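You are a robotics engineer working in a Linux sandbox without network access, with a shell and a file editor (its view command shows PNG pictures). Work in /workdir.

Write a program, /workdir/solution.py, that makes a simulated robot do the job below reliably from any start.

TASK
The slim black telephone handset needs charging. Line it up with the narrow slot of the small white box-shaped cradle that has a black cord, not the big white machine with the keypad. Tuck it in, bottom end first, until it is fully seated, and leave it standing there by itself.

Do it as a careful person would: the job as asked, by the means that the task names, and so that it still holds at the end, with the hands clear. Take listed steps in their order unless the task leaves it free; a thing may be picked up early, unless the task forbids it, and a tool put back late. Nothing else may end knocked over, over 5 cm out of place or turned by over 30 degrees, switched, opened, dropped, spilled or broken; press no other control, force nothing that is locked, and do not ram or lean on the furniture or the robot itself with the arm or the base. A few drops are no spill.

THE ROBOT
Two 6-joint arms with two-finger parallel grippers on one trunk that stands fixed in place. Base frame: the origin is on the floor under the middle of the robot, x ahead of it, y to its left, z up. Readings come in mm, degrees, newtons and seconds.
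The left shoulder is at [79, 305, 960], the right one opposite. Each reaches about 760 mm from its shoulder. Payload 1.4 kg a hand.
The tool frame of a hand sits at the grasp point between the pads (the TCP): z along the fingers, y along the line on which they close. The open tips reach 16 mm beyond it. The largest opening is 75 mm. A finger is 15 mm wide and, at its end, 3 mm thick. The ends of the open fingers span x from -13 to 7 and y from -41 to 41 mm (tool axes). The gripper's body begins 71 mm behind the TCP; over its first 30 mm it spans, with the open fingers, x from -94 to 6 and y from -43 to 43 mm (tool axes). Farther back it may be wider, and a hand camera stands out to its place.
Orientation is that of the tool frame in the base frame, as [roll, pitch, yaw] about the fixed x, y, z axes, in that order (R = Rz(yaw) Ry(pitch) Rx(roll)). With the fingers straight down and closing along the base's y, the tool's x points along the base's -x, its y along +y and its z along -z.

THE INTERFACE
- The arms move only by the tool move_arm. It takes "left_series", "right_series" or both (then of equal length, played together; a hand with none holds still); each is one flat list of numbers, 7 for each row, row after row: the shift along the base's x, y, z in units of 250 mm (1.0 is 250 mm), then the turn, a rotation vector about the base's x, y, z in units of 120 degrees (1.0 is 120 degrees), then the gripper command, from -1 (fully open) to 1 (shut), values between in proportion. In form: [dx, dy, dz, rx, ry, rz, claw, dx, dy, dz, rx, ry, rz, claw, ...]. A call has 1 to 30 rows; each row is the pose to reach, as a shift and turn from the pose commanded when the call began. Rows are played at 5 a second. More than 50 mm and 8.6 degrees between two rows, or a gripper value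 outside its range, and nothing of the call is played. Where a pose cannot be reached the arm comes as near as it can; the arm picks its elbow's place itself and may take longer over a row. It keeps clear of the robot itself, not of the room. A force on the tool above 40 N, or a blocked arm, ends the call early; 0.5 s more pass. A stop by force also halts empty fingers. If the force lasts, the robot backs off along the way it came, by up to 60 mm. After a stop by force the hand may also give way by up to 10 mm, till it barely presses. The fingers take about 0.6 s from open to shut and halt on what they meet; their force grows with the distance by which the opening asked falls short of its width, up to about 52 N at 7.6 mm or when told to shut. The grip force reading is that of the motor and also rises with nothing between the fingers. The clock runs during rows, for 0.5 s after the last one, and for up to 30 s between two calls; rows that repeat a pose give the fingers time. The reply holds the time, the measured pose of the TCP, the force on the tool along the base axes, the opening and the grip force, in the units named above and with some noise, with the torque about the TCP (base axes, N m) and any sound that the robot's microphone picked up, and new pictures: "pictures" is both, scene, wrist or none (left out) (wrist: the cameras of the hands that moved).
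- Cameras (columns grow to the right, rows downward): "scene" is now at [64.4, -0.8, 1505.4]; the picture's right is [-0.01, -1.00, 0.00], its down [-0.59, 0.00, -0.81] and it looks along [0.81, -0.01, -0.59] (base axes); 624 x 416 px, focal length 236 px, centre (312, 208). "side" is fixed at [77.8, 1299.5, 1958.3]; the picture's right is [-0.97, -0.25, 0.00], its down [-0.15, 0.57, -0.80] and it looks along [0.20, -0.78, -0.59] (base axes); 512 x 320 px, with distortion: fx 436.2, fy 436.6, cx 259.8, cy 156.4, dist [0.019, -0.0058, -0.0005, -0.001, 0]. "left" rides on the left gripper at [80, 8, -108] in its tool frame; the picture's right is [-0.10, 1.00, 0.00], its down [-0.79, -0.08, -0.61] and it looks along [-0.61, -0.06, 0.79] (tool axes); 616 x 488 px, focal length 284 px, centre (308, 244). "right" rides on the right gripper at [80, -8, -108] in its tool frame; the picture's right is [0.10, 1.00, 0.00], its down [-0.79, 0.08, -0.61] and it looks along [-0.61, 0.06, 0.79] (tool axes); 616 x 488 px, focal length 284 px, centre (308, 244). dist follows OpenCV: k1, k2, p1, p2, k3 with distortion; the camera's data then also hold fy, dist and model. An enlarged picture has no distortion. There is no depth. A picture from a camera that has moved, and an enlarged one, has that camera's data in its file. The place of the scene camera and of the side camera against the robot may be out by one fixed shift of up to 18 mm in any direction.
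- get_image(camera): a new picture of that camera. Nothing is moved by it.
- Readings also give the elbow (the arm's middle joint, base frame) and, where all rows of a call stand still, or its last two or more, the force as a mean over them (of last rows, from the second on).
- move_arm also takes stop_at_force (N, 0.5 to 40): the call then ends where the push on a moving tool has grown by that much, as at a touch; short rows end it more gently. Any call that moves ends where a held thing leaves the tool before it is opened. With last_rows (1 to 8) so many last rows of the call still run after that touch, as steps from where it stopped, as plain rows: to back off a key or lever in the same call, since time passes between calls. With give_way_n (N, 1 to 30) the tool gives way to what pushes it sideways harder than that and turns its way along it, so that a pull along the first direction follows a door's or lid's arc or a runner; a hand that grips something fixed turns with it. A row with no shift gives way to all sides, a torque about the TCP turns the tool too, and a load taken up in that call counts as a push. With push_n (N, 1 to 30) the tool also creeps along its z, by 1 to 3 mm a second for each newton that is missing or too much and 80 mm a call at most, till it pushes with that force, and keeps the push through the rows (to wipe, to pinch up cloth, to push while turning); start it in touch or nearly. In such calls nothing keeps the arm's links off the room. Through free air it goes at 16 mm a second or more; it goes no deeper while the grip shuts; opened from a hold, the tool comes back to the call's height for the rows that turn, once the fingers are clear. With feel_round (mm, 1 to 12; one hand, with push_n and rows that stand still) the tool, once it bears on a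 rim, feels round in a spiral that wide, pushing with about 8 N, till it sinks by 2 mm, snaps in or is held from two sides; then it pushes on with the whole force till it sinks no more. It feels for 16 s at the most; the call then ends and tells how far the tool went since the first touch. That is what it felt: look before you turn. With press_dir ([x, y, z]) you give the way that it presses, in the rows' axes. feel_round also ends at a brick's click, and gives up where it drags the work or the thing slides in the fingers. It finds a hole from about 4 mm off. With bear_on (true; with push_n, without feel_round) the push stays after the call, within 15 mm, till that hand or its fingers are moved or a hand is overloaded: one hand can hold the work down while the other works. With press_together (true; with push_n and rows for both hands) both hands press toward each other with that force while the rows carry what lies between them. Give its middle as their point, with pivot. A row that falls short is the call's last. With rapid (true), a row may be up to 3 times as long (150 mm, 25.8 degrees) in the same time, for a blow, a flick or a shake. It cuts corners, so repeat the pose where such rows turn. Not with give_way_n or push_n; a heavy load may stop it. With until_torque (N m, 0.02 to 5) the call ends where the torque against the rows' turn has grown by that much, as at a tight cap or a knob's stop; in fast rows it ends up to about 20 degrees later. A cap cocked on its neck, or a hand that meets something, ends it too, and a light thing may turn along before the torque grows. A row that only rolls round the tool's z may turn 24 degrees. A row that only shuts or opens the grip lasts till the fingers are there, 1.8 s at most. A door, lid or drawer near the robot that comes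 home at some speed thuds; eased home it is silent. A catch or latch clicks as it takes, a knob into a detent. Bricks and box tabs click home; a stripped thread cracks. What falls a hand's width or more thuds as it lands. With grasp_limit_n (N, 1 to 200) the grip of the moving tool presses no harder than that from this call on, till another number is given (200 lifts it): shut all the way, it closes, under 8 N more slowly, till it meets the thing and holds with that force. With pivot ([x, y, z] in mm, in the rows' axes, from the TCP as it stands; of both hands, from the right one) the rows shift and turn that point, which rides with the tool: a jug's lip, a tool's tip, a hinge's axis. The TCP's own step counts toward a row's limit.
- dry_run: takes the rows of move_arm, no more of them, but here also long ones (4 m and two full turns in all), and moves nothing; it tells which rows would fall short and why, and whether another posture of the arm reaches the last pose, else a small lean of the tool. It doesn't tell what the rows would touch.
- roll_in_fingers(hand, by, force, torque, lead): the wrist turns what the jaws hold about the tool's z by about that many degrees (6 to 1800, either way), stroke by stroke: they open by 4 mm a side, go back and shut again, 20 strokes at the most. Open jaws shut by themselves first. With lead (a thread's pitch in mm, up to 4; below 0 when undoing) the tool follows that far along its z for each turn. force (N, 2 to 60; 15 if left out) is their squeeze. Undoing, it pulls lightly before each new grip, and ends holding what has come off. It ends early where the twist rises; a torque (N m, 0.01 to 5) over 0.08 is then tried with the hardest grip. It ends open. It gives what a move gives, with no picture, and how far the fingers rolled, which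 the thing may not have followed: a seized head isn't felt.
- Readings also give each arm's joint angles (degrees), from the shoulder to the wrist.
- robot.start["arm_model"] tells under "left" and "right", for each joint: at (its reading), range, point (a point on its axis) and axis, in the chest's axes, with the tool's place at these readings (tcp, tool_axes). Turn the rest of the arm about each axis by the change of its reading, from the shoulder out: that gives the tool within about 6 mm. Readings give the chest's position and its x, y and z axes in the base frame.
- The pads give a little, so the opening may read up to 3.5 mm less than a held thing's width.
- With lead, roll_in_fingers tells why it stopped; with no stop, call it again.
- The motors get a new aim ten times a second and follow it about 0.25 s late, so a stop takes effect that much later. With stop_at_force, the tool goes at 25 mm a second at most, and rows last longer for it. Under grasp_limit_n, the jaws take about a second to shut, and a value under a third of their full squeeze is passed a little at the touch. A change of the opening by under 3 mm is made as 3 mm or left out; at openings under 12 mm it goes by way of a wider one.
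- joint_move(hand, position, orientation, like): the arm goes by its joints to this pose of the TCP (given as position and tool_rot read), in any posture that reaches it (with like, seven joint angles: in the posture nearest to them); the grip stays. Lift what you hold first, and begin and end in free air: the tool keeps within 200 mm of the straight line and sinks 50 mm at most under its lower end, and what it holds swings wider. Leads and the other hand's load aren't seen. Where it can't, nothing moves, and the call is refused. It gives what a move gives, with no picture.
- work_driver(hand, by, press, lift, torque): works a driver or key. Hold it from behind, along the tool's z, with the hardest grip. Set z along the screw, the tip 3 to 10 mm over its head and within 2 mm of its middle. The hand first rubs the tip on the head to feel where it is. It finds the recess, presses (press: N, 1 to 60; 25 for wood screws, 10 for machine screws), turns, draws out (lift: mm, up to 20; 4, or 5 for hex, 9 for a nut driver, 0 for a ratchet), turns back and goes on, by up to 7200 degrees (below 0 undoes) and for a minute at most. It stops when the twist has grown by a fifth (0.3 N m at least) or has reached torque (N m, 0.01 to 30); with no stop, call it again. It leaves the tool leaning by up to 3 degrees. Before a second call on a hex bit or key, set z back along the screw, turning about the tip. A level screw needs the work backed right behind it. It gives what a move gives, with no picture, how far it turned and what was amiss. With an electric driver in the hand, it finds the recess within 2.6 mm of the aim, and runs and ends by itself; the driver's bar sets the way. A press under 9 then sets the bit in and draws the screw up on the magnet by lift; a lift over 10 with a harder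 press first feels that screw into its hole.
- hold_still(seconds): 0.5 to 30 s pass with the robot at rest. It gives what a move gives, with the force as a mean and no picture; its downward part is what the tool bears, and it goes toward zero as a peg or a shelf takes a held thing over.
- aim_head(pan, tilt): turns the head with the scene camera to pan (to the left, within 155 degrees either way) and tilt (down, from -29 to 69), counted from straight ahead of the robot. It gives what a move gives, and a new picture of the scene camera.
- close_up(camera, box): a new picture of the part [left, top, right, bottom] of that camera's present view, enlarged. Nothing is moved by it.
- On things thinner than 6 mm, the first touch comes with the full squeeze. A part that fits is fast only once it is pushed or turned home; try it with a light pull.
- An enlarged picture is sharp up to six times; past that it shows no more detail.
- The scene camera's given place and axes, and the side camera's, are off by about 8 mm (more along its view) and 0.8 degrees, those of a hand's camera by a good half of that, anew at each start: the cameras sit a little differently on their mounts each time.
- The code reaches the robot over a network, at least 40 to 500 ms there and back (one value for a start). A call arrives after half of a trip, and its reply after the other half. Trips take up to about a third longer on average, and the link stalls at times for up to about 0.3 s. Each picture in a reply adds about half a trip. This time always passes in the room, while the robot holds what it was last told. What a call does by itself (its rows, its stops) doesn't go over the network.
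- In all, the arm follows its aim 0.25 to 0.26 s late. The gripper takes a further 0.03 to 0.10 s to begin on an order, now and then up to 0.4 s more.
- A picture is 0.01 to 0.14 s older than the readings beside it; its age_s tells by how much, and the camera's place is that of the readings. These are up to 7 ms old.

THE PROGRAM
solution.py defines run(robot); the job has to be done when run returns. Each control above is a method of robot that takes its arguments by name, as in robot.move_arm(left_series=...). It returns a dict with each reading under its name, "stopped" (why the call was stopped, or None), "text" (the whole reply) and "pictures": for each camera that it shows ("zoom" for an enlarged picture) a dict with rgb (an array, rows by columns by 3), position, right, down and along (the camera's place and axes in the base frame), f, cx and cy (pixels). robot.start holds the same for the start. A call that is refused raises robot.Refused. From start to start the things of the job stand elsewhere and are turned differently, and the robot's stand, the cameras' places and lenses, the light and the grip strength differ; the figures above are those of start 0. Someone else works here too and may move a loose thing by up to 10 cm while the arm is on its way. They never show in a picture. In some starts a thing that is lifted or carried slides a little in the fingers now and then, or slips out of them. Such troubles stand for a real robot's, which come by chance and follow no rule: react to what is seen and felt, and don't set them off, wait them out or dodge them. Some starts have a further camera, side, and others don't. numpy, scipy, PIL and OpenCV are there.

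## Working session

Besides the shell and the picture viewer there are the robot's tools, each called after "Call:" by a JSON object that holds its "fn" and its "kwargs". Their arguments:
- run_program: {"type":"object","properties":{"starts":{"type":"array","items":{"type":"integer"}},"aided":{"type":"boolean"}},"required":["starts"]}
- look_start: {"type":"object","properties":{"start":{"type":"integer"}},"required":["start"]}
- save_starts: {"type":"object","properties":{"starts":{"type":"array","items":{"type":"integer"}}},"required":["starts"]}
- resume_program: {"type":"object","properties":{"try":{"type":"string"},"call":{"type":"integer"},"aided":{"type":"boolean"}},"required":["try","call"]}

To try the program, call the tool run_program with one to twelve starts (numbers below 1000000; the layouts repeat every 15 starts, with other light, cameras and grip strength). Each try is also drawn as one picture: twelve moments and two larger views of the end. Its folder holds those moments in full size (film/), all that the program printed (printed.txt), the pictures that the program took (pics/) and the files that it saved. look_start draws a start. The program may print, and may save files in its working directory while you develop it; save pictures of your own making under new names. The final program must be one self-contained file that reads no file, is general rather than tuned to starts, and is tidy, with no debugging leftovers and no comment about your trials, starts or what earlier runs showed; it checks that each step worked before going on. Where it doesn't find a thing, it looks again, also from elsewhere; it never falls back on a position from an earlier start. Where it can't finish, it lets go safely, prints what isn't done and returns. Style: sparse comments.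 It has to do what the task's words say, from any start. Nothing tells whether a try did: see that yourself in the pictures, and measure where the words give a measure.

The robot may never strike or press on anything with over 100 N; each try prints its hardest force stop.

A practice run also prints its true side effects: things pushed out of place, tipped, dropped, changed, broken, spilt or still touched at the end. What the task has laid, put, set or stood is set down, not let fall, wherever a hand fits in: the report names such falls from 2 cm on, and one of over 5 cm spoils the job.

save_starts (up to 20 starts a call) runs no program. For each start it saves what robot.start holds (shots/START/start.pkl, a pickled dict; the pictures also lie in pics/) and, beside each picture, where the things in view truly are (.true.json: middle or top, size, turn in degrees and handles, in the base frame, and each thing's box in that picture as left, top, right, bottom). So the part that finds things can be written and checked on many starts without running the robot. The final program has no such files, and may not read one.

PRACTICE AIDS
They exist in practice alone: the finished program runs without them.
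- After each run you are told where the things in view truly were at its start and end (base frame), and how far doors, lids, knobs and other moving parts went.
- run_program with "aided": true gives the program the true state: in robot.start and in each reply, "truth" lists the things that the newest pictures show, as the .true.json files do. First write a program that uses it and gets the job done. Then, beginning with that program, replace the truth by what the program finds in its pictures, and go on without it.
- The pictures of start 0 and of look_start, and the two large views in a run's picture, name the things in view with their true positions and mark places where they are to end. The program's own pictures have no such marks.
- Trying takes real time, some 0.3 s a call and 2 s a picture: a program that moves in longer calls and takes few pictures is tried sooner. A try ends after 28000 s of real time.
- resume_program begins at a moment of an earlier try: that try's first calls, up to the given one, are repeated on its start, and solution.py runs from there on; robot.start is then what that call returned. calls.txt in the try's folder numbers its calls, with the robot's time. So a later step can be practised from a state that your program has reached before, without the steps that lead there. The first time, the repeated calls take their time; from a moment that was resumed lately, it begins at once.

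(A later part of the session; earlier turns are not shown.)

Call:
{"fn": "run_program", "kwargs": {"starts": [56,71,45,62,65,67], "aided": true}}

```text
start 56: the program ran to its end; ended at 460 s after 276 calls; force stops 0; side effects: none; picture: runs/014_start56/film.png
truly, at the start (base frame, mm): telephone handset middle [593.0, 154.0, 1005.0], turned 135.0 degrees; phone cradle slot top [550.0, -110.0, 926.0], turned 90.0 degrees; phone cradle middle [550.0, -110.0, 935.0], turned 0.0 degrees; amber tumbler middle [385.0, 280.0, 965.0], turned -2.0 degrees; tissue box middle [480.0, 500.0, 1005.0], turned -88.0 degrees; phone cradle cord middle [655.0, -184.0, 839.0]; trail mix pouch middle [480.0, 310.0, 1000.0], turned -35.0 degrees; phone cradle plug middle [650.0, -162.0, 800.0], turned 0.0 degrees; dog treat bag middle [630.0, -290.0, 615.0], turned -20.0 degrees; cork coaster middle [385.0, 780.0, 919.0], turned 9.0 degrees; recipe box lid middle [509.0, 740.0, 984.0], turned to -0.0 degrees (shut 0.0, open 105.0); recipe box middle [510.0, 740.0, 943.0], turned -90.0 degrees; candy dish cover middle [390.0, 100.0, 945.0], turned -2.0 degrees
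truly, at the end (base frame, mm): telephone handset middle [551.0, -109.0, 1017.0], turned 177.0 degrees; phone cradle slot top [547.0, -109.0, 926.0], turned 87.0 degrees; trail mix pouch middle [480.0, 310.0, 1000.0], turned -35.0 degrees; amber tumbler middle [385.0, 280.0, 965.0], turned -2.0 degrees; tissue box middle [480.0, 500.0, 1005.0], turned -88.0 degrees; candy dish cover middle [390.0, 100.0, 945.0], turned -2.0 degrees; glasses case lid middle [650.0, 270.0, 952.0], turned to -0.0 degrees (shut 0.0, open 105.0); stud finder middle [690.0, 470.0, 1000.0], turned -60.0 degrees; glasses case middle [650.0, 270.0, 926.0], turned -80.0 degrees; phone cradle middle [547.0, -109.0, 935.0], turned -3.0 degrees
truly, parts that move: recipe box lid turns from 0 (shut) to 105 (open) degrees: -0 at the start, -0 to -0 on the way, -0 at the end; card index box lid turns from 0 (shut) to 105 (open) degrees: -0 at the start, -0 to -0 on the way, -0 at the end; glasses case lid turns from 0 (shut) to 105 (open) degrees: -0 at the start, -0 to -0 on the way, -0 at the end; blind vane turns from -15 (shut) to 60 (open) degrees: 0 at the start, 0 to 0 on the way, 0 at the end; blind vane turns from -15 (shut) to 60 (open) degrees: 0 at the start, 0 to 0 on the way, 0 at the end
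Setback: the handset slipped out of the fingers.
Setback: the handset slipped out of the fingers.
Setback: the handset doesn't go into the slot.
The handset stands in its cradle.

start 71: the program ran to its end; ended at 111 s after 66 calls; force stops 0; side effects: none; picture: runs/014_start71/film.png
truly, at the start (base frame, mm): telephone handset middle [593.0, 154.0, 1005.0], turned 135.0 degrees; phone cradle slot top [550.0, -110.0, 926.0], turned 90.0 degrees; phone cradle middle [550.0, -110.0, 935.0], turned 0.0 degrees; amber tumbler middle [385.0, 280.0, 965.0], turned -2.0 degrees; tissue box middle [480.0, 500.0, 1005.0], turned -88.0 degrees; phone cradle cord middle [655.0, -184.0, 839.0]; trail mix pouch middle [480.0, 310.0, 1000.0], turned -35.0 degrees; dog treat bag middle [630.0, -290.0, 615.0], turned -20.0 degrees; cork coaster middle [385.0, 780.0, 919.0], turned 9.0 degrees; recipe box lid middle [509.0, 740.0, 984.0], turned to -0.0 degrees (shut 0.0, open 105.0); recipe box middle [510.0, 740.0, 943.0], turned -90.0 degrees; candy dish cover middle [390.0, 100.0, 945.0], turned -2.0 degrees
truly, at the end (base frame, mm): telephone handset middle [569.0, 279.0, 929.0], turned 167.0 degrees; phone cradle slot top [550.0, -110.0, 926.0], turned 90.0 degrees; trail mix pouch middle [480.0, 310.0, 1000.0], turned -35.0 degrees; amber tumbler middle [385.0, 280.0, 965.0], turned -2.0 degrees; tissue box middle [480.0, 500.0, 1005.0], turned -88.0 degrees; candy dish cover middle [390.0, 100.0, 945.0], turned -2.0 degrees; stud finder middle [690.0, 470.0, 1000.0], turned -60.0 degrees; glasses case lid middle [663.0, 276.0, 952.0], turned to -0.0 degrees (shut 0.0, open 105.0); glasses case middle [663.0, 277.0, 926.0], turned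 -73.0 degrees
truly, parts that move: recipe box lid turns from 0 (shut) to 105 (open) degrees: -0 at the start, -0 to -0 on the way, -0 at the end; card index box lid turns from 0 (shut) to 105 (open) degrees: -0 at the start, -0 to -0 on the way, -0 at the end; glasses case lid turns from 0 (shut) to 105 (open) degrees: -0 at the start, -0 to -0 on the way, -0 at the end
Setback: the handset slipped out of the fingers.
Setback: the handset isn't in sight.
Setback: the handset isn't in sight.
Setback: the handset isn't in sight.
Setback: the handset isn't in sight.
Setback: the handset isn't in sight.
Setback: the handset isn't in sight.
Not done: the handset isn't seated in its cradle.

start 45: the program ran to its end; ended at 110 s after 67 calls; force stops 0; side effects: none; picture: runs/014_start45/film.png
truly, at the start (base frame, mm): telephone handset middle [527.0, -73.0, 1005.0], turned -137.0 degrees; phone cradle slot top [600.0, -160.0, 926.0], turned 90.0 degrees; amber tumbler middle [435.0, 230.0, 965.0], turned -2.0 degrees; phone cradle middle [600.0, -160.0, 935.0], turned 0.0 degrees; tissue box middle [530.0, 450.0, 1005.0], turned -88.0 degrees; trail mix pouch middle [530.0, 260.0, 1000.0], turned -35.0 degrees; phone cradle cord middle [705.0, -234.0, 839.0]; phone cradle plug middle [700.0, -212.0, 800.0], turned 0.0 degrees; candy dish cover middle [440.0, 50.0, 945.0], turned -2.0 degrees; dog treat bag middle [680.0, -340.0, 615.0], turned -20.0 degrees; end cupboard left door middle [409.0, 390.0, 493.0], turned to 0.0 degrees (shut 0.0, open 100.0); recipe box middle [560.0, 690.0, 943.0], turned -90.0 degrees; recipe box lid middle [559.0, 690.0, 984.0], turned to -0.0 degrees (shut 0.0, open 105.0); glasses case middle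 [700.0, 220.0, 926.0], turned -80.0 degrees; glasses case lid middle [700.0, 220.0, 952.0], turned to -0.0 degrees (shut 0.0, open 105.0)
truly, at the end (base frame, mm): telephone handset middle [604.0, -162.0, 1017.0], turned 180.0 degrees; phone cradle slot top [600.0, -160.0, 926.0], turned 90.0 degrees; trail mix pouch middle [530.0, 260.0, 1000.0], turned -35.0 degrees; amber tumbler middle [435.0, 230.0, 965.0], turned -2.0 degrees; tissue box middle [530.0, 450.0, 1005.0], turned -88.0 degrees; phone cradle middle [600.0, -160.0, 935.0], turned 0.0 degrees; candy dish cover middle [440.0, 50.0, 945.0], turned -2.0 degrees; recipe box lid middle [559.0, 690.0, 984.0], turned to -0.0 degrees (shut 0.0, open 105.0); stud finder middle [740.0, 420.0, 1000.0], turned -60.0 degrees
truly, parts that move: end cupboard left door turns from 0 (shut) to 100 (open) degrees: 0 at the start, 0 to 0 on the way, 0 at the end; recipe box lid turns from 0 (shut) to 105 (open) degrees: -0 at the start, -0 to -0 on the way, -0 at the end; glasses case lid turns from 0 (shut) to 105 (open) degrees: -0 at the start, -0 to -0 on the way, -0 at the end; card index box lid turns from 0 (shut) to 105 (open) degrees: -0 at the start, -0 to -0 on the way, -0 at the end; blind vane turns from -15 (shut) to 60 (open) degrees: 0 at the start, 0 to 0 on the way, 0 at the end
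The handset stands in its cradle.

start 62: the program ran to its end; ended at 139 s after 74 calls; force stops 0; side effects: none; picture: runs/014_start62/film.png
truly, at the start (base frame, mm): telephone handset middle [621.0, 118.0, 1005.0], turned -22.0 degrees; phone cradle slot top [550.0, -60.0, 926.0], turned 90.0 degrees; amber tumbler middle [385.0, 330.0, 965.0], turned -2.0 degrees; trail mix pouch middle [480.0, 360.0, 1000.0], turned -35.0 degrees; tissue box middle [480.0, 550.0, 1005.0], turned -88.0 degrees; phone cradle middle [550.0, -60.0, 935.0], turned 0.0 degrees; phone cradle cord middle [655.0, -134.0, 839.0]; candy dish cover middle [390.0, 150.0, 945.0], turned -2.0 degrees; dog treat bag middle [630.0, -240.0, 615.0], turned -20.0 degrees; cork coaster middle [385.0, 830.0, 919.0], turned 9.0 degrees; recipe box lid middle [509.0, 790.0, 984.0], turned to -0.0 degrees (shut 0.0, open 105.0); glasses case lid middle [650.0, 320.0, 952.0], turned to -0.0 degrees (shut 0.0, open 105.0); recipe box middle [510.0, 790.0, 943.0], turned -90.0 degrees; glasses case middle [650.0, 320.0, 926.0], turned -80.0 degrees
truly, at the end (base frame, mm): telephone handset middle [553.0, -59.0, 1017.0], turned 0.0 degrees; phone cradle slot top [550.0, -60.0, 926.0], turned 90.0 degrees; trail mix pouch middle [480.0, 360.0, 1000.0], turned -35.0 degrees; amber tumbler middle [385.0, 330.0, 965.0], turned -2.0 degrees; tissue box middle [480.0, 550.0, 1005.0], turned -88.0 degrees; candy dish cover middle [390.0, 150.0, 945.0], turned -2.0 degrees; glasses case lid middle [650.0, 320.0, 952.0], turned to -0.0 degrees (shut 0.0, open 105.0); glasses case middle [650.0, 320.0, 926.0], turned -80.0 degrees; stud finder middle [690.0, 520.0, 1000.0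], turned -60.0 degrees
truly, parts that move: recipe box lid turns from 0 (shut) to 105 (open) degrees: -0 at the start, -0 to -0 on the way, -0 at the end; glasses case lid turns from 0 (shut) to 105 (open) degrees: -0 at the start, -0 to -0 on the way, -0 at the end; blind vane turns from -15 (shut) to 60 (open) degrees: 0 at the start, 0 to 0 on the way, 0 at the end; blind vane turns from -15 (shut) to 60 (open) degrees: 0 at the start, 0 to 0 on the way, 0 at the end; blind vane turns from -15 (shut) to 60 (open) degrees: 0 at the start, 0 to 0 on the way, 0 at the end; blind vane turns from -15 (shut) to 60 (open) degrees: 0 at the start, 0 to 0 on the way, 0 at the end
The handset stands in its cradle.

start 65: the program ran to its end; ended at 116 s after 75 calls; force stops 0; side effects: none; picture: runs/014_start65/film.png
truly, at the start (base frame, mm): telephone handset middle [698.0, -158.0, 1005.0], turned 179.0 degrees; phone cradle slot top [600.0, -210.0, 926.0], turned 90.0 degrees; amber tumbler middle [435.0, 180.0, 965.0], turned -2.0 degrees; tissue box middle [530.0, 400.0, 1005.0], turned -88.0 degrees; trail mix pouch middle [530.0, 210.0, 1000.0], turned -35.0 degrees; phone cradle middle [600.0, -210.0, 935.0], turned 0.0 degrees; candy dish cover middle [440.0, 0.0, 945.0], turned -2.0 degrees; cork coaster middle [435.0, 680.0, 919.0], turned 9.0 degrees; phone cradle cord middle [705.0, -284.0, 839.0]; end cupboard left door middle [409.0, 340.0, 493.0], turned to 0.0 degrees (shut 0.0, open 100.0); glasses case middle [700.0, 170.0, 926.0], turned -80.0 degrees; glasses case lid middle [700.0, 170.0, 952.0], turned to -0.0 degrees (shut 0.0, open 105.0); recipe box middle [560.0, 640.0, 943.0], turned -90.0 degrees; recipe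 box lid middle [559.0, 640.0, 984.0], turned to -0.0 degrees (shut 0.0, open 105.0)
truly, at the end (base frame, mm): telephone handset middle [604.0, -212.0, 1017.0], turned 180.0 degrees; phone cradle slot top [600.0, -210.0, 926.0], turned 90.0 degrees; tissue box middle [530.0, 400.0, 1005.0], turned -88.0 degrees; trail mix pouch middle [530.0, 210.0, 1000.0], turned -35.0 degrees; amber tumbler middle [435.0, 180.0, 965.0], turned -2.0 degrees; phone cradle middle [600.0, -210.0, 935.0], turned 0.0 degrees; recipe box lid middle [559.0, 640.0, 984.0], turned to -0.0 degrees (shut 0.0, open 105.0); cork coaster middle [435.0, 680.0, 919.0], turned 9.0 degrees; recipe box middle [560.0, 640.0, 943.0], turned -90.0 degrees; stud finder middle [740.0, 370.0, 1000.0], turned -60.0 degrees
truly, parts that move: end cupboard left door turns from 0 (shut) to 100 (open) degrees: 0 at the start, 0 to 0 on the way, 0 at the end; glasses case lid turns from 0 (shut) to 105 (open) degrees: -0 at the start, -0 to -0 on the way, -0 at the end; recipe box lid turns from 0 (shut) to 105 (open) degrees: -0 at the start, -0 to -0 on the way, -0 at the end
The handset stands in its cradle.

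start 67: the program ran to its end; ended at 188 s after 107 calls; force stops 0; side effects: none; picture: runs/014_start67/film.png
truly, at the start (base frame, mm): telephone handset middle [534.0, 158.0, 1005.0], turned 81.0 degrees; phone cradle slot top [550.0, -110.0, 926.0], turned 90.0 degrees; amber tumbler middle [385.0, 280.0, 965.0], turned -2.0 degrees; phone cradle middle [550.0, -110.0, 935.0], turned 0.0 degrees; tissue box middle [480.0, 500.0, 1005.0], turned -88.0 degrees; trail mix pouch middle [480.0, 310.0, 1000.0], turned -35.0 degrees; phone cradle cord middle [655.0, -184.0, 839.0]; phone cradle plug middle [650.0, -162.0, 800.0], turned 0.0 degrees; dog treat bag middle [630.0, -290.0, 615.0], turned -20.0 degrees; cork coaster middle [385.0, 780.0, 919.0], turned 9.0 degrees; recipe box lid middle [509.0, 740.0, 984.0], turned to -0.0 degrees (shut 0.0, open 105.0); candy dish cover middle [390.0, 100.0, 945.0], turned -2.0 degrees; recipe box middle [510.0, 740.0, 943.0], turned -90.0 degrees
truly, at the end (base frame, mm): telephone handset middle [624.0, 229.0, 961.0], turned 126.0 degrees; phone cradle slot top [550.0, -110.0, 926.0], turned 90.0 degrees; trail mix pouch middle [480.0, 310.0, 1000.0], turned -35.0 degrees; amber tumbler middle [385.0, 280.0, 965.0], turned -2.0 degrees; tissue box middle [480.0, 500.0, 1005.0], turned -88.0 degrees; candy dish cover middle [390.0, 100.0, 945.0], turned -2.0 degrees; stud finder middle [690.0, 470.0, 1000.0], turned -60.0 degrees; glasses case lid middle [670.0, 277.0, 952.0], turned to -0.0 degrees (shut 0.0, open 105.0); phone cradle middle [550.0, -110.0, 935.0], turned 0.0 degrees; glasses case middle [670.0, 277.0, 926.0], turned -71.0 degrees
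truly, parts that move: recipe box lid turns from 0 (shut) to 105 (open) degrees: -0 at the start, -0 to -0 on the way, -0 at the end; card index box lid turns from 0 (shut) to 105 (open) degrees: -0 at the start, -0 to -0 on the way, -0 at the end; glasses case lid turns from 0 (shut) to 105 (open) degrees: -0 at the start, -0 to -0 on the way, -0 at the end
Setback: the handset isn't where it was.
Setback: the fingers didn't get a proper hold.
Setback: the handset slipped out of the fingers.
Setback: the handset isn't in sight.
Setback: the handset isn't in sight.
Setback: the handset isn't in sight.
Setback: the handset isn't in sight.
Not done: the handset isn't seated in its cradle.
```

```bash
cd /workdir && ls && wc -l src/*.py && cat src/a_geom.py src/b_kin.py
```

```text
__pycache__
build.sh
data.py
devlog.py
exp1.py
exp2.py
exp3.py
exp4.py
exp5.py
kin.py
lib.py
mont.py
pics
rep.py
runs
shots
solution.py
src
start0
summ.py
t1.py
t10.py
t11.py
t12.py
t13.py
t14.py
t15.py
t16.py
t17.py
t18.py
t19.py
t2.py
t20.py
t21.py
t22.py
t23.py
t24.py
t3.py
t4.py
t5.py
t6.py
t7.py
t8.py
t9.py
trk.py
vis.py
  122 src/a_geom.py
   50 src/b_kin.py
  225 src/c_vision.py
  120 src/d_arm.py
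   63 src/e_eyes.py
   45 src/e_space.py
  339 src/f_job.py
  964 total
"""Stand the black telephone handset in its small white charging cradle."""
import itertools

import cv2
import numpy as np
from numpy.linalg import inv, norm
from scipy import ndimage
from scipy.spatial.transform import Rotation

UP = np.array([0.0, 0.0, 1.0])
OPEN, SHUT = -1.0, 1.0
COUNTER = 915.0                            # height of the counter top
CLEAR = COUNTER + 235                      # a hand this high passes over all that stands there
RIM, FLOOR = 40.0, 12.0                    # of the slot, over the cradle's base
LIFT = 85.0
LENS = np.array([80.0, 0.0, -108.0])       # a hand's camera, in the tool frame
PLAY = np.array([0.2, 0.65, 0.5, 0.65, 0.35, 0.3])   # degrees that friction holds each joint back
SURE = 0.75                                # share of an outline that must be seen to trust it
CELL = 60


def unit(v):
    v = np.asarray(v, float)
    return v / np.maximum(np.linalg.norm(v, axis=-1, keepdims=True), 1e-9)


def turn(rotvec):
    return Rotation.from_rotvec(rotvec, degrees=True).as_matrix()


def rotvec(R):
    return Rotation.from_matrix(R).as_rotvec(degrees=True)


def pose(R, p):
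    """4x4 poses from rotations and positions, broadcast over leading axes."""
    R, p = np.asarray(R, float), np.asarray(p, float)
    T = np.zeros(np.broadcast_shapes(R.shape[:-2], p.shape[:-1]) + (4, 4))
    T[..., :3, :3], T[..., :3, 3], T[..., 3, 3] = R, p, 1
    return T


def shifted(T, d):
    return pose(T[..., :3, :3], T[..., :3, 3] + d)


def apply(T, points):
    return points @ np.swapaxes(T[..., :3, :3], -1, -2) + T[..., None, :3, 3]


def at(T, point):
    return T[..., :3, :3] @ point + T[..., :3, 3]


def yawed(angle):
    return pose(turn(np.multiply.outer(angle, UP)), np.zeros(3))


def nudged(T, change, pivot):
    """T shifted by the first three values of change and turned about the pivot by the last three."""
    R = turn(change[..., 3:])
    return pose(R, pivot - R @ pivot + change[..., :3]) @ T


def tilt(T):
    return np.degrees(np.arccos(np.clip(T[2, 2], -1, 1)))


def offsets(A, B):
    """Shifts and rotation vectors that lead from the poses A to the poses B."""
    return B[..., :3, 3] - A[..., :3, 3], rotvec(B[..., :3, :3] @ np.swapaxes(A[..., :3, :3], -1, -2))


def between(A, B, s):
    shift, twist = offsets(A, B)
    return pose(turn(np.outer(s, twist)) @ A[:3, :3], A[:3, 3] + np.outer(s, shift))


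def pointing(azimuth, dip):
    """Tool rotation with level jaws and the fingers dipping below the horizon."""
    a, d = np.radians(azimuth), np.radians(dip)
    z = np.array([np.cos(a) * np.cos(d), np.sin(a) * np.cos(d), -np.sin(d)])
    y = np.array([-np.sin(a), np.cos(a), 0])
    return np.c_[np.cross(y, z), y, z]


def heading(v):
    return np.degrees(np.arctan2(v[1], v[0]))


def gap(points, a, b):
    """Distance of points from the segments a-b."""
    ab = b - a
    s = np.clip(((points - a) * ab).sum(-1) / np.maximum((ab * ab).sum(-1), 1e-9), 0, 1)
    return np.linalg.norm(points - a - s[..., None] * ab, axis=-1)




def backed(tools, distance):
    return shifted(tools, -distance * unit(tools[..., :3, 2] * (1, 1, 0)))


def before(tools, distance):
    """Poses on the way in, which slants down by 45 degrees or as steeply as the fingers."""
    fall = np.clip(-tools[..., 2, 2:3], 0.5 ** 0.5, 1)
    return shifted(backed(tools, distance * np.sqrt(1 - fall ** 2)), distance * fall * UP)


def aloft(tool):
    return shifted(tool, max(CLEAR - min(tool[2, 3], at(tool, LENS)[2]), 0) * UP)


def level(T, point=np.zeros(3)):
    """T stood upright about one of its points."""
    R = yawed(heading(T[:3, 0]))[:3, :3]
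    return pose(R, at(T, point) - R @ point)


def alike(T, other):
    """T or T turned half round its own axis, whichever is nearer to the other."""
    return T if T[:3, 0] @ other[:3, 0] > 0 else T @ yawed(180)
class Kinematics:
    def __init__(self, start, side):
        model = start["arm_model"][side]
        axes, origin = np.array(start["chest axes"]), np.array(start["chest position"])
        self.used = [i for i, a in enumerate(model["axis"]) if np.linalg.norm(a) > 0.5]
        self.zero = np.array(model["at"])[self.used]
        self.low, self.high = np.array(model["range"])[self.used].T + [(3, 3, 20, 3, 5, 3), (-3, -3, -5, -3, -5, -3)]
        self.points = np.array(model["point"])[self.used] @ axes + origin
        self.axes = unit(np.array(model["axis"])[self.used] @ axes)
        self.tool = pose(turn(rotvec((np.array(model["tool_axes"]) @ axes).T)),
                         np.array(model["tcp"]) @ axes + origin)

    def forward(self, q):
        """Tool poses, joint points and joint axes for rows of joint angles."""
        T = np.tile(np.eye(4), (len(q), 1, 1))
        points, axes = [], []
        for i, (p, a) in enumerate(zip(self.points, self.axes)):
            points.append(T[:, :3, :3] @ p + T[:, :3, 3])
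            axes.append(T[:, :3, :3] @ a)
            R = turn((q[:, i] - self.zero[i])[:, None] * a)
            T = T @ pose(R, p - R @ p)
        return T @ self.tool, np.stack(points, 1), np.stack(axes, 1)

    def solve(self, goals, seed=None):
        """Joint angles, and the degrees left to the nearest limit (below 0: out of reach)."""
        shape, goals = goals.shape[:-2], goals.reshape(-1, 4, 4)
        q = np.tile([0.0, 30, 90, 0, 90, 0], (len(goals), 1))
        q[:, 0] = self.axes[0, 2] * np.degrees(np.arctan2(*(goals[:, :2, 3] - self.points[0, :2]).T[::-1]))
        if seed is not None:
            q[:] = np.clip(seed, self.low, self.high)
        miss, busy = np.zeros(len(goals)), np.arange(len(goals))
        for _ in range(30):
            T, points, axes = self.forward(q[busy])
            twist = np.radians(rotvec(goals[busy, :3, :3] @ T[:, :3, :3].transpose(0, 2, 1)))
            error = np.c_[goals[busy, :3, 3] - T[:, :3, 3], 200 * twist]
            miss[busy] = np.linalg.norm(error, axis=1)
            J = np.concatenate([np.cross(axes, T[:, None, :3, 3] - points), 200 * axes], 2)
            push = (J @ error[..., None])[..., 0]
            J[(q[busy] <= self.low) & (push < 0) | (q[busy] >= self.high) & (push > 0)] = 0
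            damping = np.multiply.outer(50 + 250 * miss[busy], np.eye(6))
            step = np.degrees(np.linalg.solve(J @ J.transpose(0, 2, 1) + damping, J @ error[..., None]))[..., 0]
            step *= np.minimum(1, 25 / np.maximum(np.abs(step).max(1, keepdims=True), 1e-9))
            q[busy] = np.clip(q[busy] + step, self.low, self.high)
            busy = busy[miss[busy] > 0.2]
            if not len(busy):
                break
        room = np.minimum(q - self.low, self.high - q).min(1)
        return q.reshape(shape + (6,)), np.where(miss < 2, room, -miss).reshape(shape)
```

```bash
cd /workdir && cat src/c_vision.py src/d_arm.py
```

```text
def smooth(image, sigma):
    return cv2.GaussianBlur(image, (0, 0), sigma)


def black(rgb):
    return np.clip((75 - rgb.max(-1)) / 35, 0, 1)


def white(rgb):
    low, high = rgb.min(-1), rgb.max(-1)
    return np.clip((low - 35) / 25, 0, 1) * np.clip((low / (high + 1) - 0.35) / 0.15, 0, 1)


class View:
    """A picture with its camera, and its edges at any scale."""

    def __init__(self, picture):
        axes = np.array([picture[k] for k in ("right", "down", "along")], float).T
        self.T = pose(turn(rotvec(axes)), picture["position"])
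        self.f, self.centre = picture["f"], np.array([picture["cx"], picture["cy"]])
        self.rgb = np.asarray(picture["rgb"], np.float32)
        self.size = np.array(self.rgb.shape[1::-1])
        self.fields = {}

    @property
    def eye(self):
        return self.T[:3, 3]

    def project(self, points):
        d = (points - self.eye) @ self.T[:3, :3]
        return self.centre + self.f * d[..., :2] / np.maximum(d[..., 2:], 1.0)

    def scale(self, point):
        return self.f / max((point - self.eye) @ self.T[:3, 2], 50.0)

    def inside(self, uv):
        return ((uv > 2) & (uv < self.size - 2)).all(-1)

    def sample(self, image, uv):
        flat = np.asarray(uv, np.float32).reshape(-1, 2) - 0.5
        grid = np.pad(flat, ((0, -len(flat) % 512), (0, 0))).reshape(-1, 512, 2)
        values = cv2.remap(image, grid, None, cv2.INTER_LINEAR)
        return values.reshape((-1,) + image.shape[2:])[:len(flat)].reshape(uv.shape[:-1] + image.shape[2:])

    def edges(self, blur):
        """Signed brightness steps and the doubled direction of colour edges, faint and strong alike."""
        blur = 2 ** (round(3 * np.log2(max(blur, 0.8))) / 3)
        if blur not in self.fields:
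            tone = np.log(smooth(self.rgb, 0.6) + 10)
            step = np.dstack(np.gradient(smooth(tone.mean(2), blur))[::-1]) * blur
            step /= smooth(np.linalg.norm(step, axis=2), 2 * blur)[..., None] + 0.02
            fine = max(0.4 * blur, 0.5)
            gy, gx = np.gradient(smooth(tone, fine) * fine, axis=(0, 1))
            line = np.dstack([(gx * gx - gy * gy).mean(2), (2 * gx * gy).mean(2)])
            power = (gx * gx + gy * gy).mean(2) + 0.012 ** 2
            line /= np.sqrt(power * smooth(power, 3 * fine))[..., None]
            self.fields[blur] = np.dstack([step, smooth(line, 0.7 * blur)]).astype(np.float32)
        return self.fields[blur]

    def agreement(self, uv, normals, shade, blur):
        """How well the picture's edges at uv run across the normals."""
        nx, ny = np.moveaxis(unit(normals @ self.T[:3, :2]).astype(np.float32), -1, 0)
        gx, gy, c, s = np.moveaxis(self.sample(self.edges(blur), uv), -1, 0)
        step = -shade * (gx * nx + gy * ny) - np.abs(shade * (gx * ny - gy * nx))
        match = 0.35 * np.maximum(step, -0.2) + c * (nx * nx - ny * ny) + s * (2 * nx * ny)
        return np.where(shade > 0, np.minimum(match, step), match)

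    def uncovered(self, blockers):
        mask = np.ones(self.rgb.shape[:2], np.float32)
        for shape, T, margin in blockers:
            for corners in apply(T, shape.corners(margin)):
                if ((corners - self.eye) @ self.T[:3, 2]).min() > 5:
                    cv2.fillConvexPoly(mask, cv2.convexHull(self.project(corners).astype(np.int32)), 0)
        return mask


class Shape:
    """Rounded boxes, each with centre, size, radius and shade (-1: darker than its surround)."""

    def __init__(self, *boxes, colour=None):
        self.boxes = [(np.array(c, float), np.array(s) / 2 - r, r, shade) for c, s, r, shade in boxes]
        self.colour = colour
        corners = self.corners().reshape(-1, 3)
        self.middle = (corners.min(0) + corners.max(0)) / 2
        self.radius = np.linalg.norm(corners - self.middle, axis=1).max()
        self.coarse = np.ptp(corners, axis=0).min() / 10

    def corners(self, margin=0.0):
        signs = np.array(list(itertools.product((-1, 1), repeat=3)))
        return np.array([centre + signs * (half + radius + margin) for centre, half, radius, _ in self.boxes])

    def outline(self, T, eye, spacing):
        """Silhouette points for each of the poses T, with outward normals, lengths as seen and shades."""
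        local_eye = ((eye - T[:, :3, 3])[:, None] @ T[:, :3, :3])[:, 0]
        parts = []
        for (centre, half, radius, shade), k, side in itertools.product(self.boxes, range(3), (1, -1)):
            if not half[k]:
                continue
            across, count = [(k + 1) % 3, (k + 2) % 3], int(np.ceil(2 * half[k] / spacing))
            corner = 0
            for _ in range(3):
                v = (local_eye - centre)[:, across] - corner
                length = np.maximum(np.linalg.norm(v, axis=1, keepdims=True), radius + 1)
                n = unit(radius * v + side * np.sqrt(length ** 2 - radius ** 2) * v[:, ::-1] * [-1, 1])
                corner = np.sign(n) * half[across]
            part = np.zeros((len(T), count, 8), np.float32)
            part[..., across], part[..., np.add(across, 3)] = (corner + radius * n)[:, None], n[:, None]
            part[..., k] = ((np.arange(count) + 0.5) / count * 2 - 1) * half[k]
            part[..., :3] += centre
            sight = unit(local_eye - centre)
            weight = np.sqrt(50 * (1 - sight[:, k] ** 2) * (2 * half[k] + radius)) / count
            if not half.all():
                flat = np.argmin(half)
                weight *= np.clip(6 * sight[:, flat] * np.sign(centre[flat]) - 0.5, 0, 1)
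            part[..., 6], part[..., 7] = weight[:, None], shade
            parts.append(part)
        parts = np.concatenate(parts, 1)
        normals = parts[..., 3:6] @ T[:, :3, :3].transpose(0, 2, 1)
        return apply(T, parts[..., :3]), normals, parts[..., 6], parts[..., 7]

    def hides(self, T, eye, points, margin):
        """Which of the points lie behind this thing."""
        R = T[:3, :3]
        origin, rays = (eye - T[:3, 3]) @ R, (points - eye) @ R + 1e-9
        hidden = np.zeros(points.shape[:-1], bool)
        for centre, half, radius, _ in self.boxes:
            reach = half + radius + margin
            a, b = (centre - reach - origin) / rays, (centre + reach - origin) / rays
            near, far = np.minimum(a, b).max(-1), np.maximum(a, b).min(-1)
            hidden |= (near < far) & (near < 1) & (far > 0) & (reach.min() > 0)
        return hidden

    def seen(self, view, T, blockers, spacing):
        points = self.outline(T[None], view.eye, spacing)[0][0]
        visible = view.inside(view.project(points))
        for other, place, margin in [(self, T, -0.3 * self.boxes[0][2] - 0.5), *blockers]:
            visible &= ~other.hides(place, view.eye, points, margin)
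        return visible

    def match(self, view, T, blur, spacing):
        """Agreement and weight of each outline point for the poses T; blur and spacing in mm."""
        points, normals, weight, shade = self.outline(T, view.eye, spacing)
        scale = view.scale(at(T[0], self.middle))
        return view.agreement(view.project(points), normals, shade, blur * scale), weight

    def support(self, view, T, blockers=()):
        """The share of the outline that lies on edges of the picture; low if little of it is in sight."""
        match, weight = self.match(view, T[None], 0.8, 3)
        weight = weight[0] * self.seen(view, T, blockers, 3)
        found = np.clip(ndimage.uniform_filter1d(match[0], 3) / 0.5, 0, 1)
        return float(found @ weight / max(weight.sum(), 150))

    def tint(self, view, T, blockers=()):
        """The share of the thing that has the right colour."""
        points, normals, weight, _ = self.outline(T[None], view.eye, 3)
        weight = weight[0] * self.seen(view, T, blockers, 3)
        rgb = view.sample(view.rgb, view.project(points - 3 * normals)[0])
        return float(self.colour(rgb) @ weight / (weight.sum() + 1))

    def trust(self, view, T, blockers=()):
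        return self.support(view, T, blockers) * min(self.tint(view, T, blockers) / 0.35, 1)

    def scan(self, view, stances, cells, blockers):
        """The best of the stances within each cell of the counter, as (score, pose)."""
        steps = np.arange(-CELL / 2, CELL / 2 + 1, 5)
        spots = np.array(list(itertools.product(steps, steps, [0])))
        layers = np.dstack([view.uncovered(blockers), self.colour(view.rgb)])
        for cell in cells:
            T = shifted(stances, cell)
            middle = at(T[0], self.middle)
            if not view.inside(view.project(middle)):
                continue
            points, normals, weight, shade = self.outline(T, view.eye, 10)
            shift = (view.project(middle + spots) - view.project(middle))[:, None, None]
            match = view.agreement(view.project(points) + shift, normals, shade, self.coarse * view.scale(middle))
            free, colour = np.moveaxis(view.sample(layers, view.project(points - 5 * normals) + shift), -1, 0)
            weight = weight * free
            length = np.maximum(weight.sum(-1), 150)
            tint = np.minimum((colour * weight).sum(-1) / length / 0.65, 1)
            score = (np.minimum(match, 1) * weight).sum(-1) / np.sqrt(length) * tint ** 2
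            i, k = np.unravel_index(np.argmax(score), score.shape)
            yield score[i, k], shifted(T[k], spots[i])

    def fit(self, views, starts, spread, blurs, blockers=(), pivot=None, first=1000):
        """The pose near one of the starts whose outline lies best on the edges of all views.

        spread: about how far it may shift along and across the line of sight (mm), lean and turn (degrees).
        """
        rng, results = np.random.default_rng(0), []
        depth, shift, lean, yaw = spread
        for start in starts:
            centre = at(start, self.middle if pivot is None else pivot)
            sight = np.r_[unit(centre - views[0].eye), 0, 0, 0]
            scale = np.diag([shift] * 3 + [lean, lean, yaw]) + (depth - shift) * np.outer(sight, sight)
            best, cloud = np.zeros(6), rng.normal(size=(first, 6))
            for blur in blurs:
                spacing = float(np.clip(4 * blur, 3.5, 8))
                masks = [self.seen(v, nudged(start, best @ scale, centre), blockers, spacing) for v in views]
                for _ in range(5):
                    cloud = np.clip(np.r_[best[None], cloud], -3, 3)
                    T = nudged(start, cloud @ scale, centre)
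                    score = -2.0 * (cloud ** 2).sum(1)
                    for view, mask in zip(views, masks):
                        match, weight = self.match(view, T, blur, spacing)
                        usual = np.percentile((match * weight) @ mask / (weight @ mask + 1), 95)
                        score += ((match - 0.8 * usual) * weight) @ mask
                    elite = cloud[np.argsort(-score)[:24]]
                    best = elite[0]
                    cloud = best + rng.normal(size=(180, 24)) @ (elite - best) * 0.235
            results.append(nudged(start, elite[:8].mean(0) @ scale, centre))
        return max(results, key=lambda T: sum(self.support(view, T, blockers) for view in views))


HANDSET = Shape(((0, 0, 80), (48.5, 26.5, 157), 6.5, -1), ((15, 4.5, 170), (7, 7, 20), 2.5, -1),
                ((0, -13.2, 118), (37.5, 0, 36.5), 0, 1), colour=black)
CRADLE = Shape(((0, 0, 5.5), (80, 68, 11), 4, 0),
               *[((s * 34.5, 0, 25.5), (11, 68, 29), 4, 0) for s in (1, -1)],
               *[((0, s * 26.5, 25.5), (58, 15, 29), 4, 0) for s in (1, -1)], colour=white)
CRADLE_HULL = Shape(((0, 0, 20), (80, 68, 40), 4, 0), ((0, 0, 39), (60, 40, 0), 0, 0), colour=white)
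PALM = Shape(((-44, 0, -86), (100, 86, 30), 0, 0), ((-44, 0, -140), (64, 64, 80), 0, 0))
HAND = Shape(((-8, 0, -4), (34, 50, 40), 0, 0), ((-30, 0, -46), (78, 60, 50), 0, 0), ((-44, 0, -86), (100, 90, 36), 0, 0),
             ((-44, 0, -140), (70, 70, 80), 0, 0), ((45, 0, -112), (100, 34, 30), 0, 0))
STANDING, CRADLE_TURNS = yawed(np.arange(0, 360, 20)), yawed(np.arange(0, 180, 15))


class Setback(Exception):
    """A step didn't work; the job starts over from a fresh look."""


class Arm:
    def __init__(self, job, side):
        self.job, self.side, self.claw = job, side, OPEN
        self.sign = 1 if side == "left" else -1
        self.kinematics = Kinematics(job.state, side)
        self.rest = pose(pointing(0, 40), (340, 380 * self.sign, 1200))
        self.parked = self.raised = False
        self.play, self.way = PLAY, np.zeros(6)

    def reading(self, name):
        return self.job.state[f"{self.side}_{name}"]

    @property
    def pose(self):
        R = Rotation.from_euler("xyz", self.reading("tool_rot"), degrees=True).as_matrix()
        return pose(R, self.reading("position"))

    @property
    def joints(self):
        return np.array(self.reading("joint angles"))[self.kinematics.used]

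    @property
    def holding(self):
        return self.claw == SHUT and self.reading("grip_width") > 15

    @property
    def low(self):
        return (aloft(self.pose) - self.pose)[2, 3] > 15

    def room(self, goals):
        return self.kinematics.solve(goals)[1]

    def skeleton(self, tools):
        """Balls (x, y, z, radius) along the arm and hand for each of the tool poses."""
        joints = self.kinematics.forward(self.kinematics.solve(tools)[0])[1]
        hand = apply(tools, np.array([(-44, 0, -86), (0, 0, 0), (0, 0, -108), LENS]))
        chain = np.dstack([np.concatenate([joints[:, 1:5], hand], 1),
                           np.tile([45, 45, 40, 40, 55, 35, 20, 20], (len(tools), 1))])
        return np.concatenate([chain[:, :-1] + s * np.diff(chain, axis=1) for s in (0.25, 0.5, 0.75, 1)], 1)

    def path(self, goal):
        """Joint angles along the line to the goal, as near to it as the joints allow."""
        origin = self.kinematics.forward(self.joints[None])[0]
        line = origin @ inv(self.pose) @ between(self.pose, goal, np.linspace(0, 1, 9)[1:])
        return np.r_[self.joints[None], self.kinematics.solve(line, self.joints)[0]]

    def move(self, goal, speed=100, wait=0):
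        """Ease to the goal, with a lead for the friction of each joint that turns back."""
        path, held = self.path(goal), self.holding
        way = np.where(np.ptp(path, axis=0) > 0.4 * self.play, np.sign(path[-1] - path[-2]), self.way)
        tools = self.kinematics.forward(path)[0]
        shift, twist = offsets(tools[:-1], tools[1:])
        steps = np.max([norm(shift, axis=1), 6 * norm(twist, axis=1), 3 * abs(np.diff(path, axis=0)).max(1)], axis=0)
        length = np.r_[0, np.cumsum(steps + 1e-3)]
        count = int(np.clip(np.ceil(5 * length[-1] / speed), 2, 30 - wait))
        progress = np.r_[0.5 - 0.5 * np.cos(np.pi * np.arange(1, count + 1) / count), np.ones(wait)]
        angles = np.array([np.interp(progress * length[-1], length, joint) for joint in path.T]).T
        lead = np.outer(progress, self.play * (way - self.way))
        shift, twist = offsets(tools[0], self.kinematics.forward(angles + lead)[0])
        reply = self.send(np.c_[shift / 250, twist / 120, np.full(len(shift), self.claw)])
        short = np.clip(path[-1] - self.joints, -1, 1)
        self.play, self.way = np.clip(self.play + 0.08 * short * (way - self.way), 0.6 * PLAY, 2.2 * PLAY), way
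        self.parked = False
        note('move', self.side, (self.pose - tools[-1])[:3, 3] - (goal - tools[-1])[:3, 3], norm(tools[-1][:3, 3] - goal[:3, 3]), self.joints, self.play * 10)
        if held and not self.holding:
            raise Setback("the handset slipped out of the fingers")
        if reply["stopped"]:
            raise Setback(f"the {self.side} arm stopped: {reply['stopped']}")

    def send(self, rows):
        reply = self.job.robot.move_arm(**{f"{self.side}_series": np.ravel(rows).tolist()})
        self.job.state.update(reply)
        return reply

    def settle(self, goal, tolerance, speed=60, tries=3):
        for _ in range(tries):
            self.move(goal, speed)
            if norm(goal[:3, 3] - self.pose[:3, 3]) < tolerance:
                break

    def lower(self, goal):
        """Sink toward the goal in short steps, till it is reached or something bears the hand."""
        pressed = 0.0
        while pressed < 9 and self.pose[2, 3] > goal[2, 3] + 2:
            height = self.pose[2, 3] - goal[2, 3]
            self.move(shifted(goal, (height - 6) * UP), 30)
            sunk = height - self.pose[2, 3] + goal[2, 3]
            pressed = pressed + 6 - sunk if sunk < 3 else 0.0

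    def set_claw(self, claw):
        self.claw = claw
        self.send([[0.0] * 6 + [claw]] * 5)

    def rise(self):
        """Get above everything on the counter."""
        if not self.raised:
            if self.pose[2, 3] < 990:
                self.move(shifted(self.pose, (1000 - self.pose[2, 3]) * UP))
            x, y, _ = self.pose[:3, 3]
            self.move(pose(self.rest[:3, :3], (max(x, 330), y, self.rest[2, 3])), 150)
            self.raised = True
        elif self.low:
            self.move(aloft(self.pose))

    def travel(self, goal):
        self.rise()
        self.move(aloft(goal), 150)
        self.move(goal, wait=2)

    def park(self):
        if not self.parked:
            self.rise()
            self.move(self.rest, 150)
            self.parked = True
```

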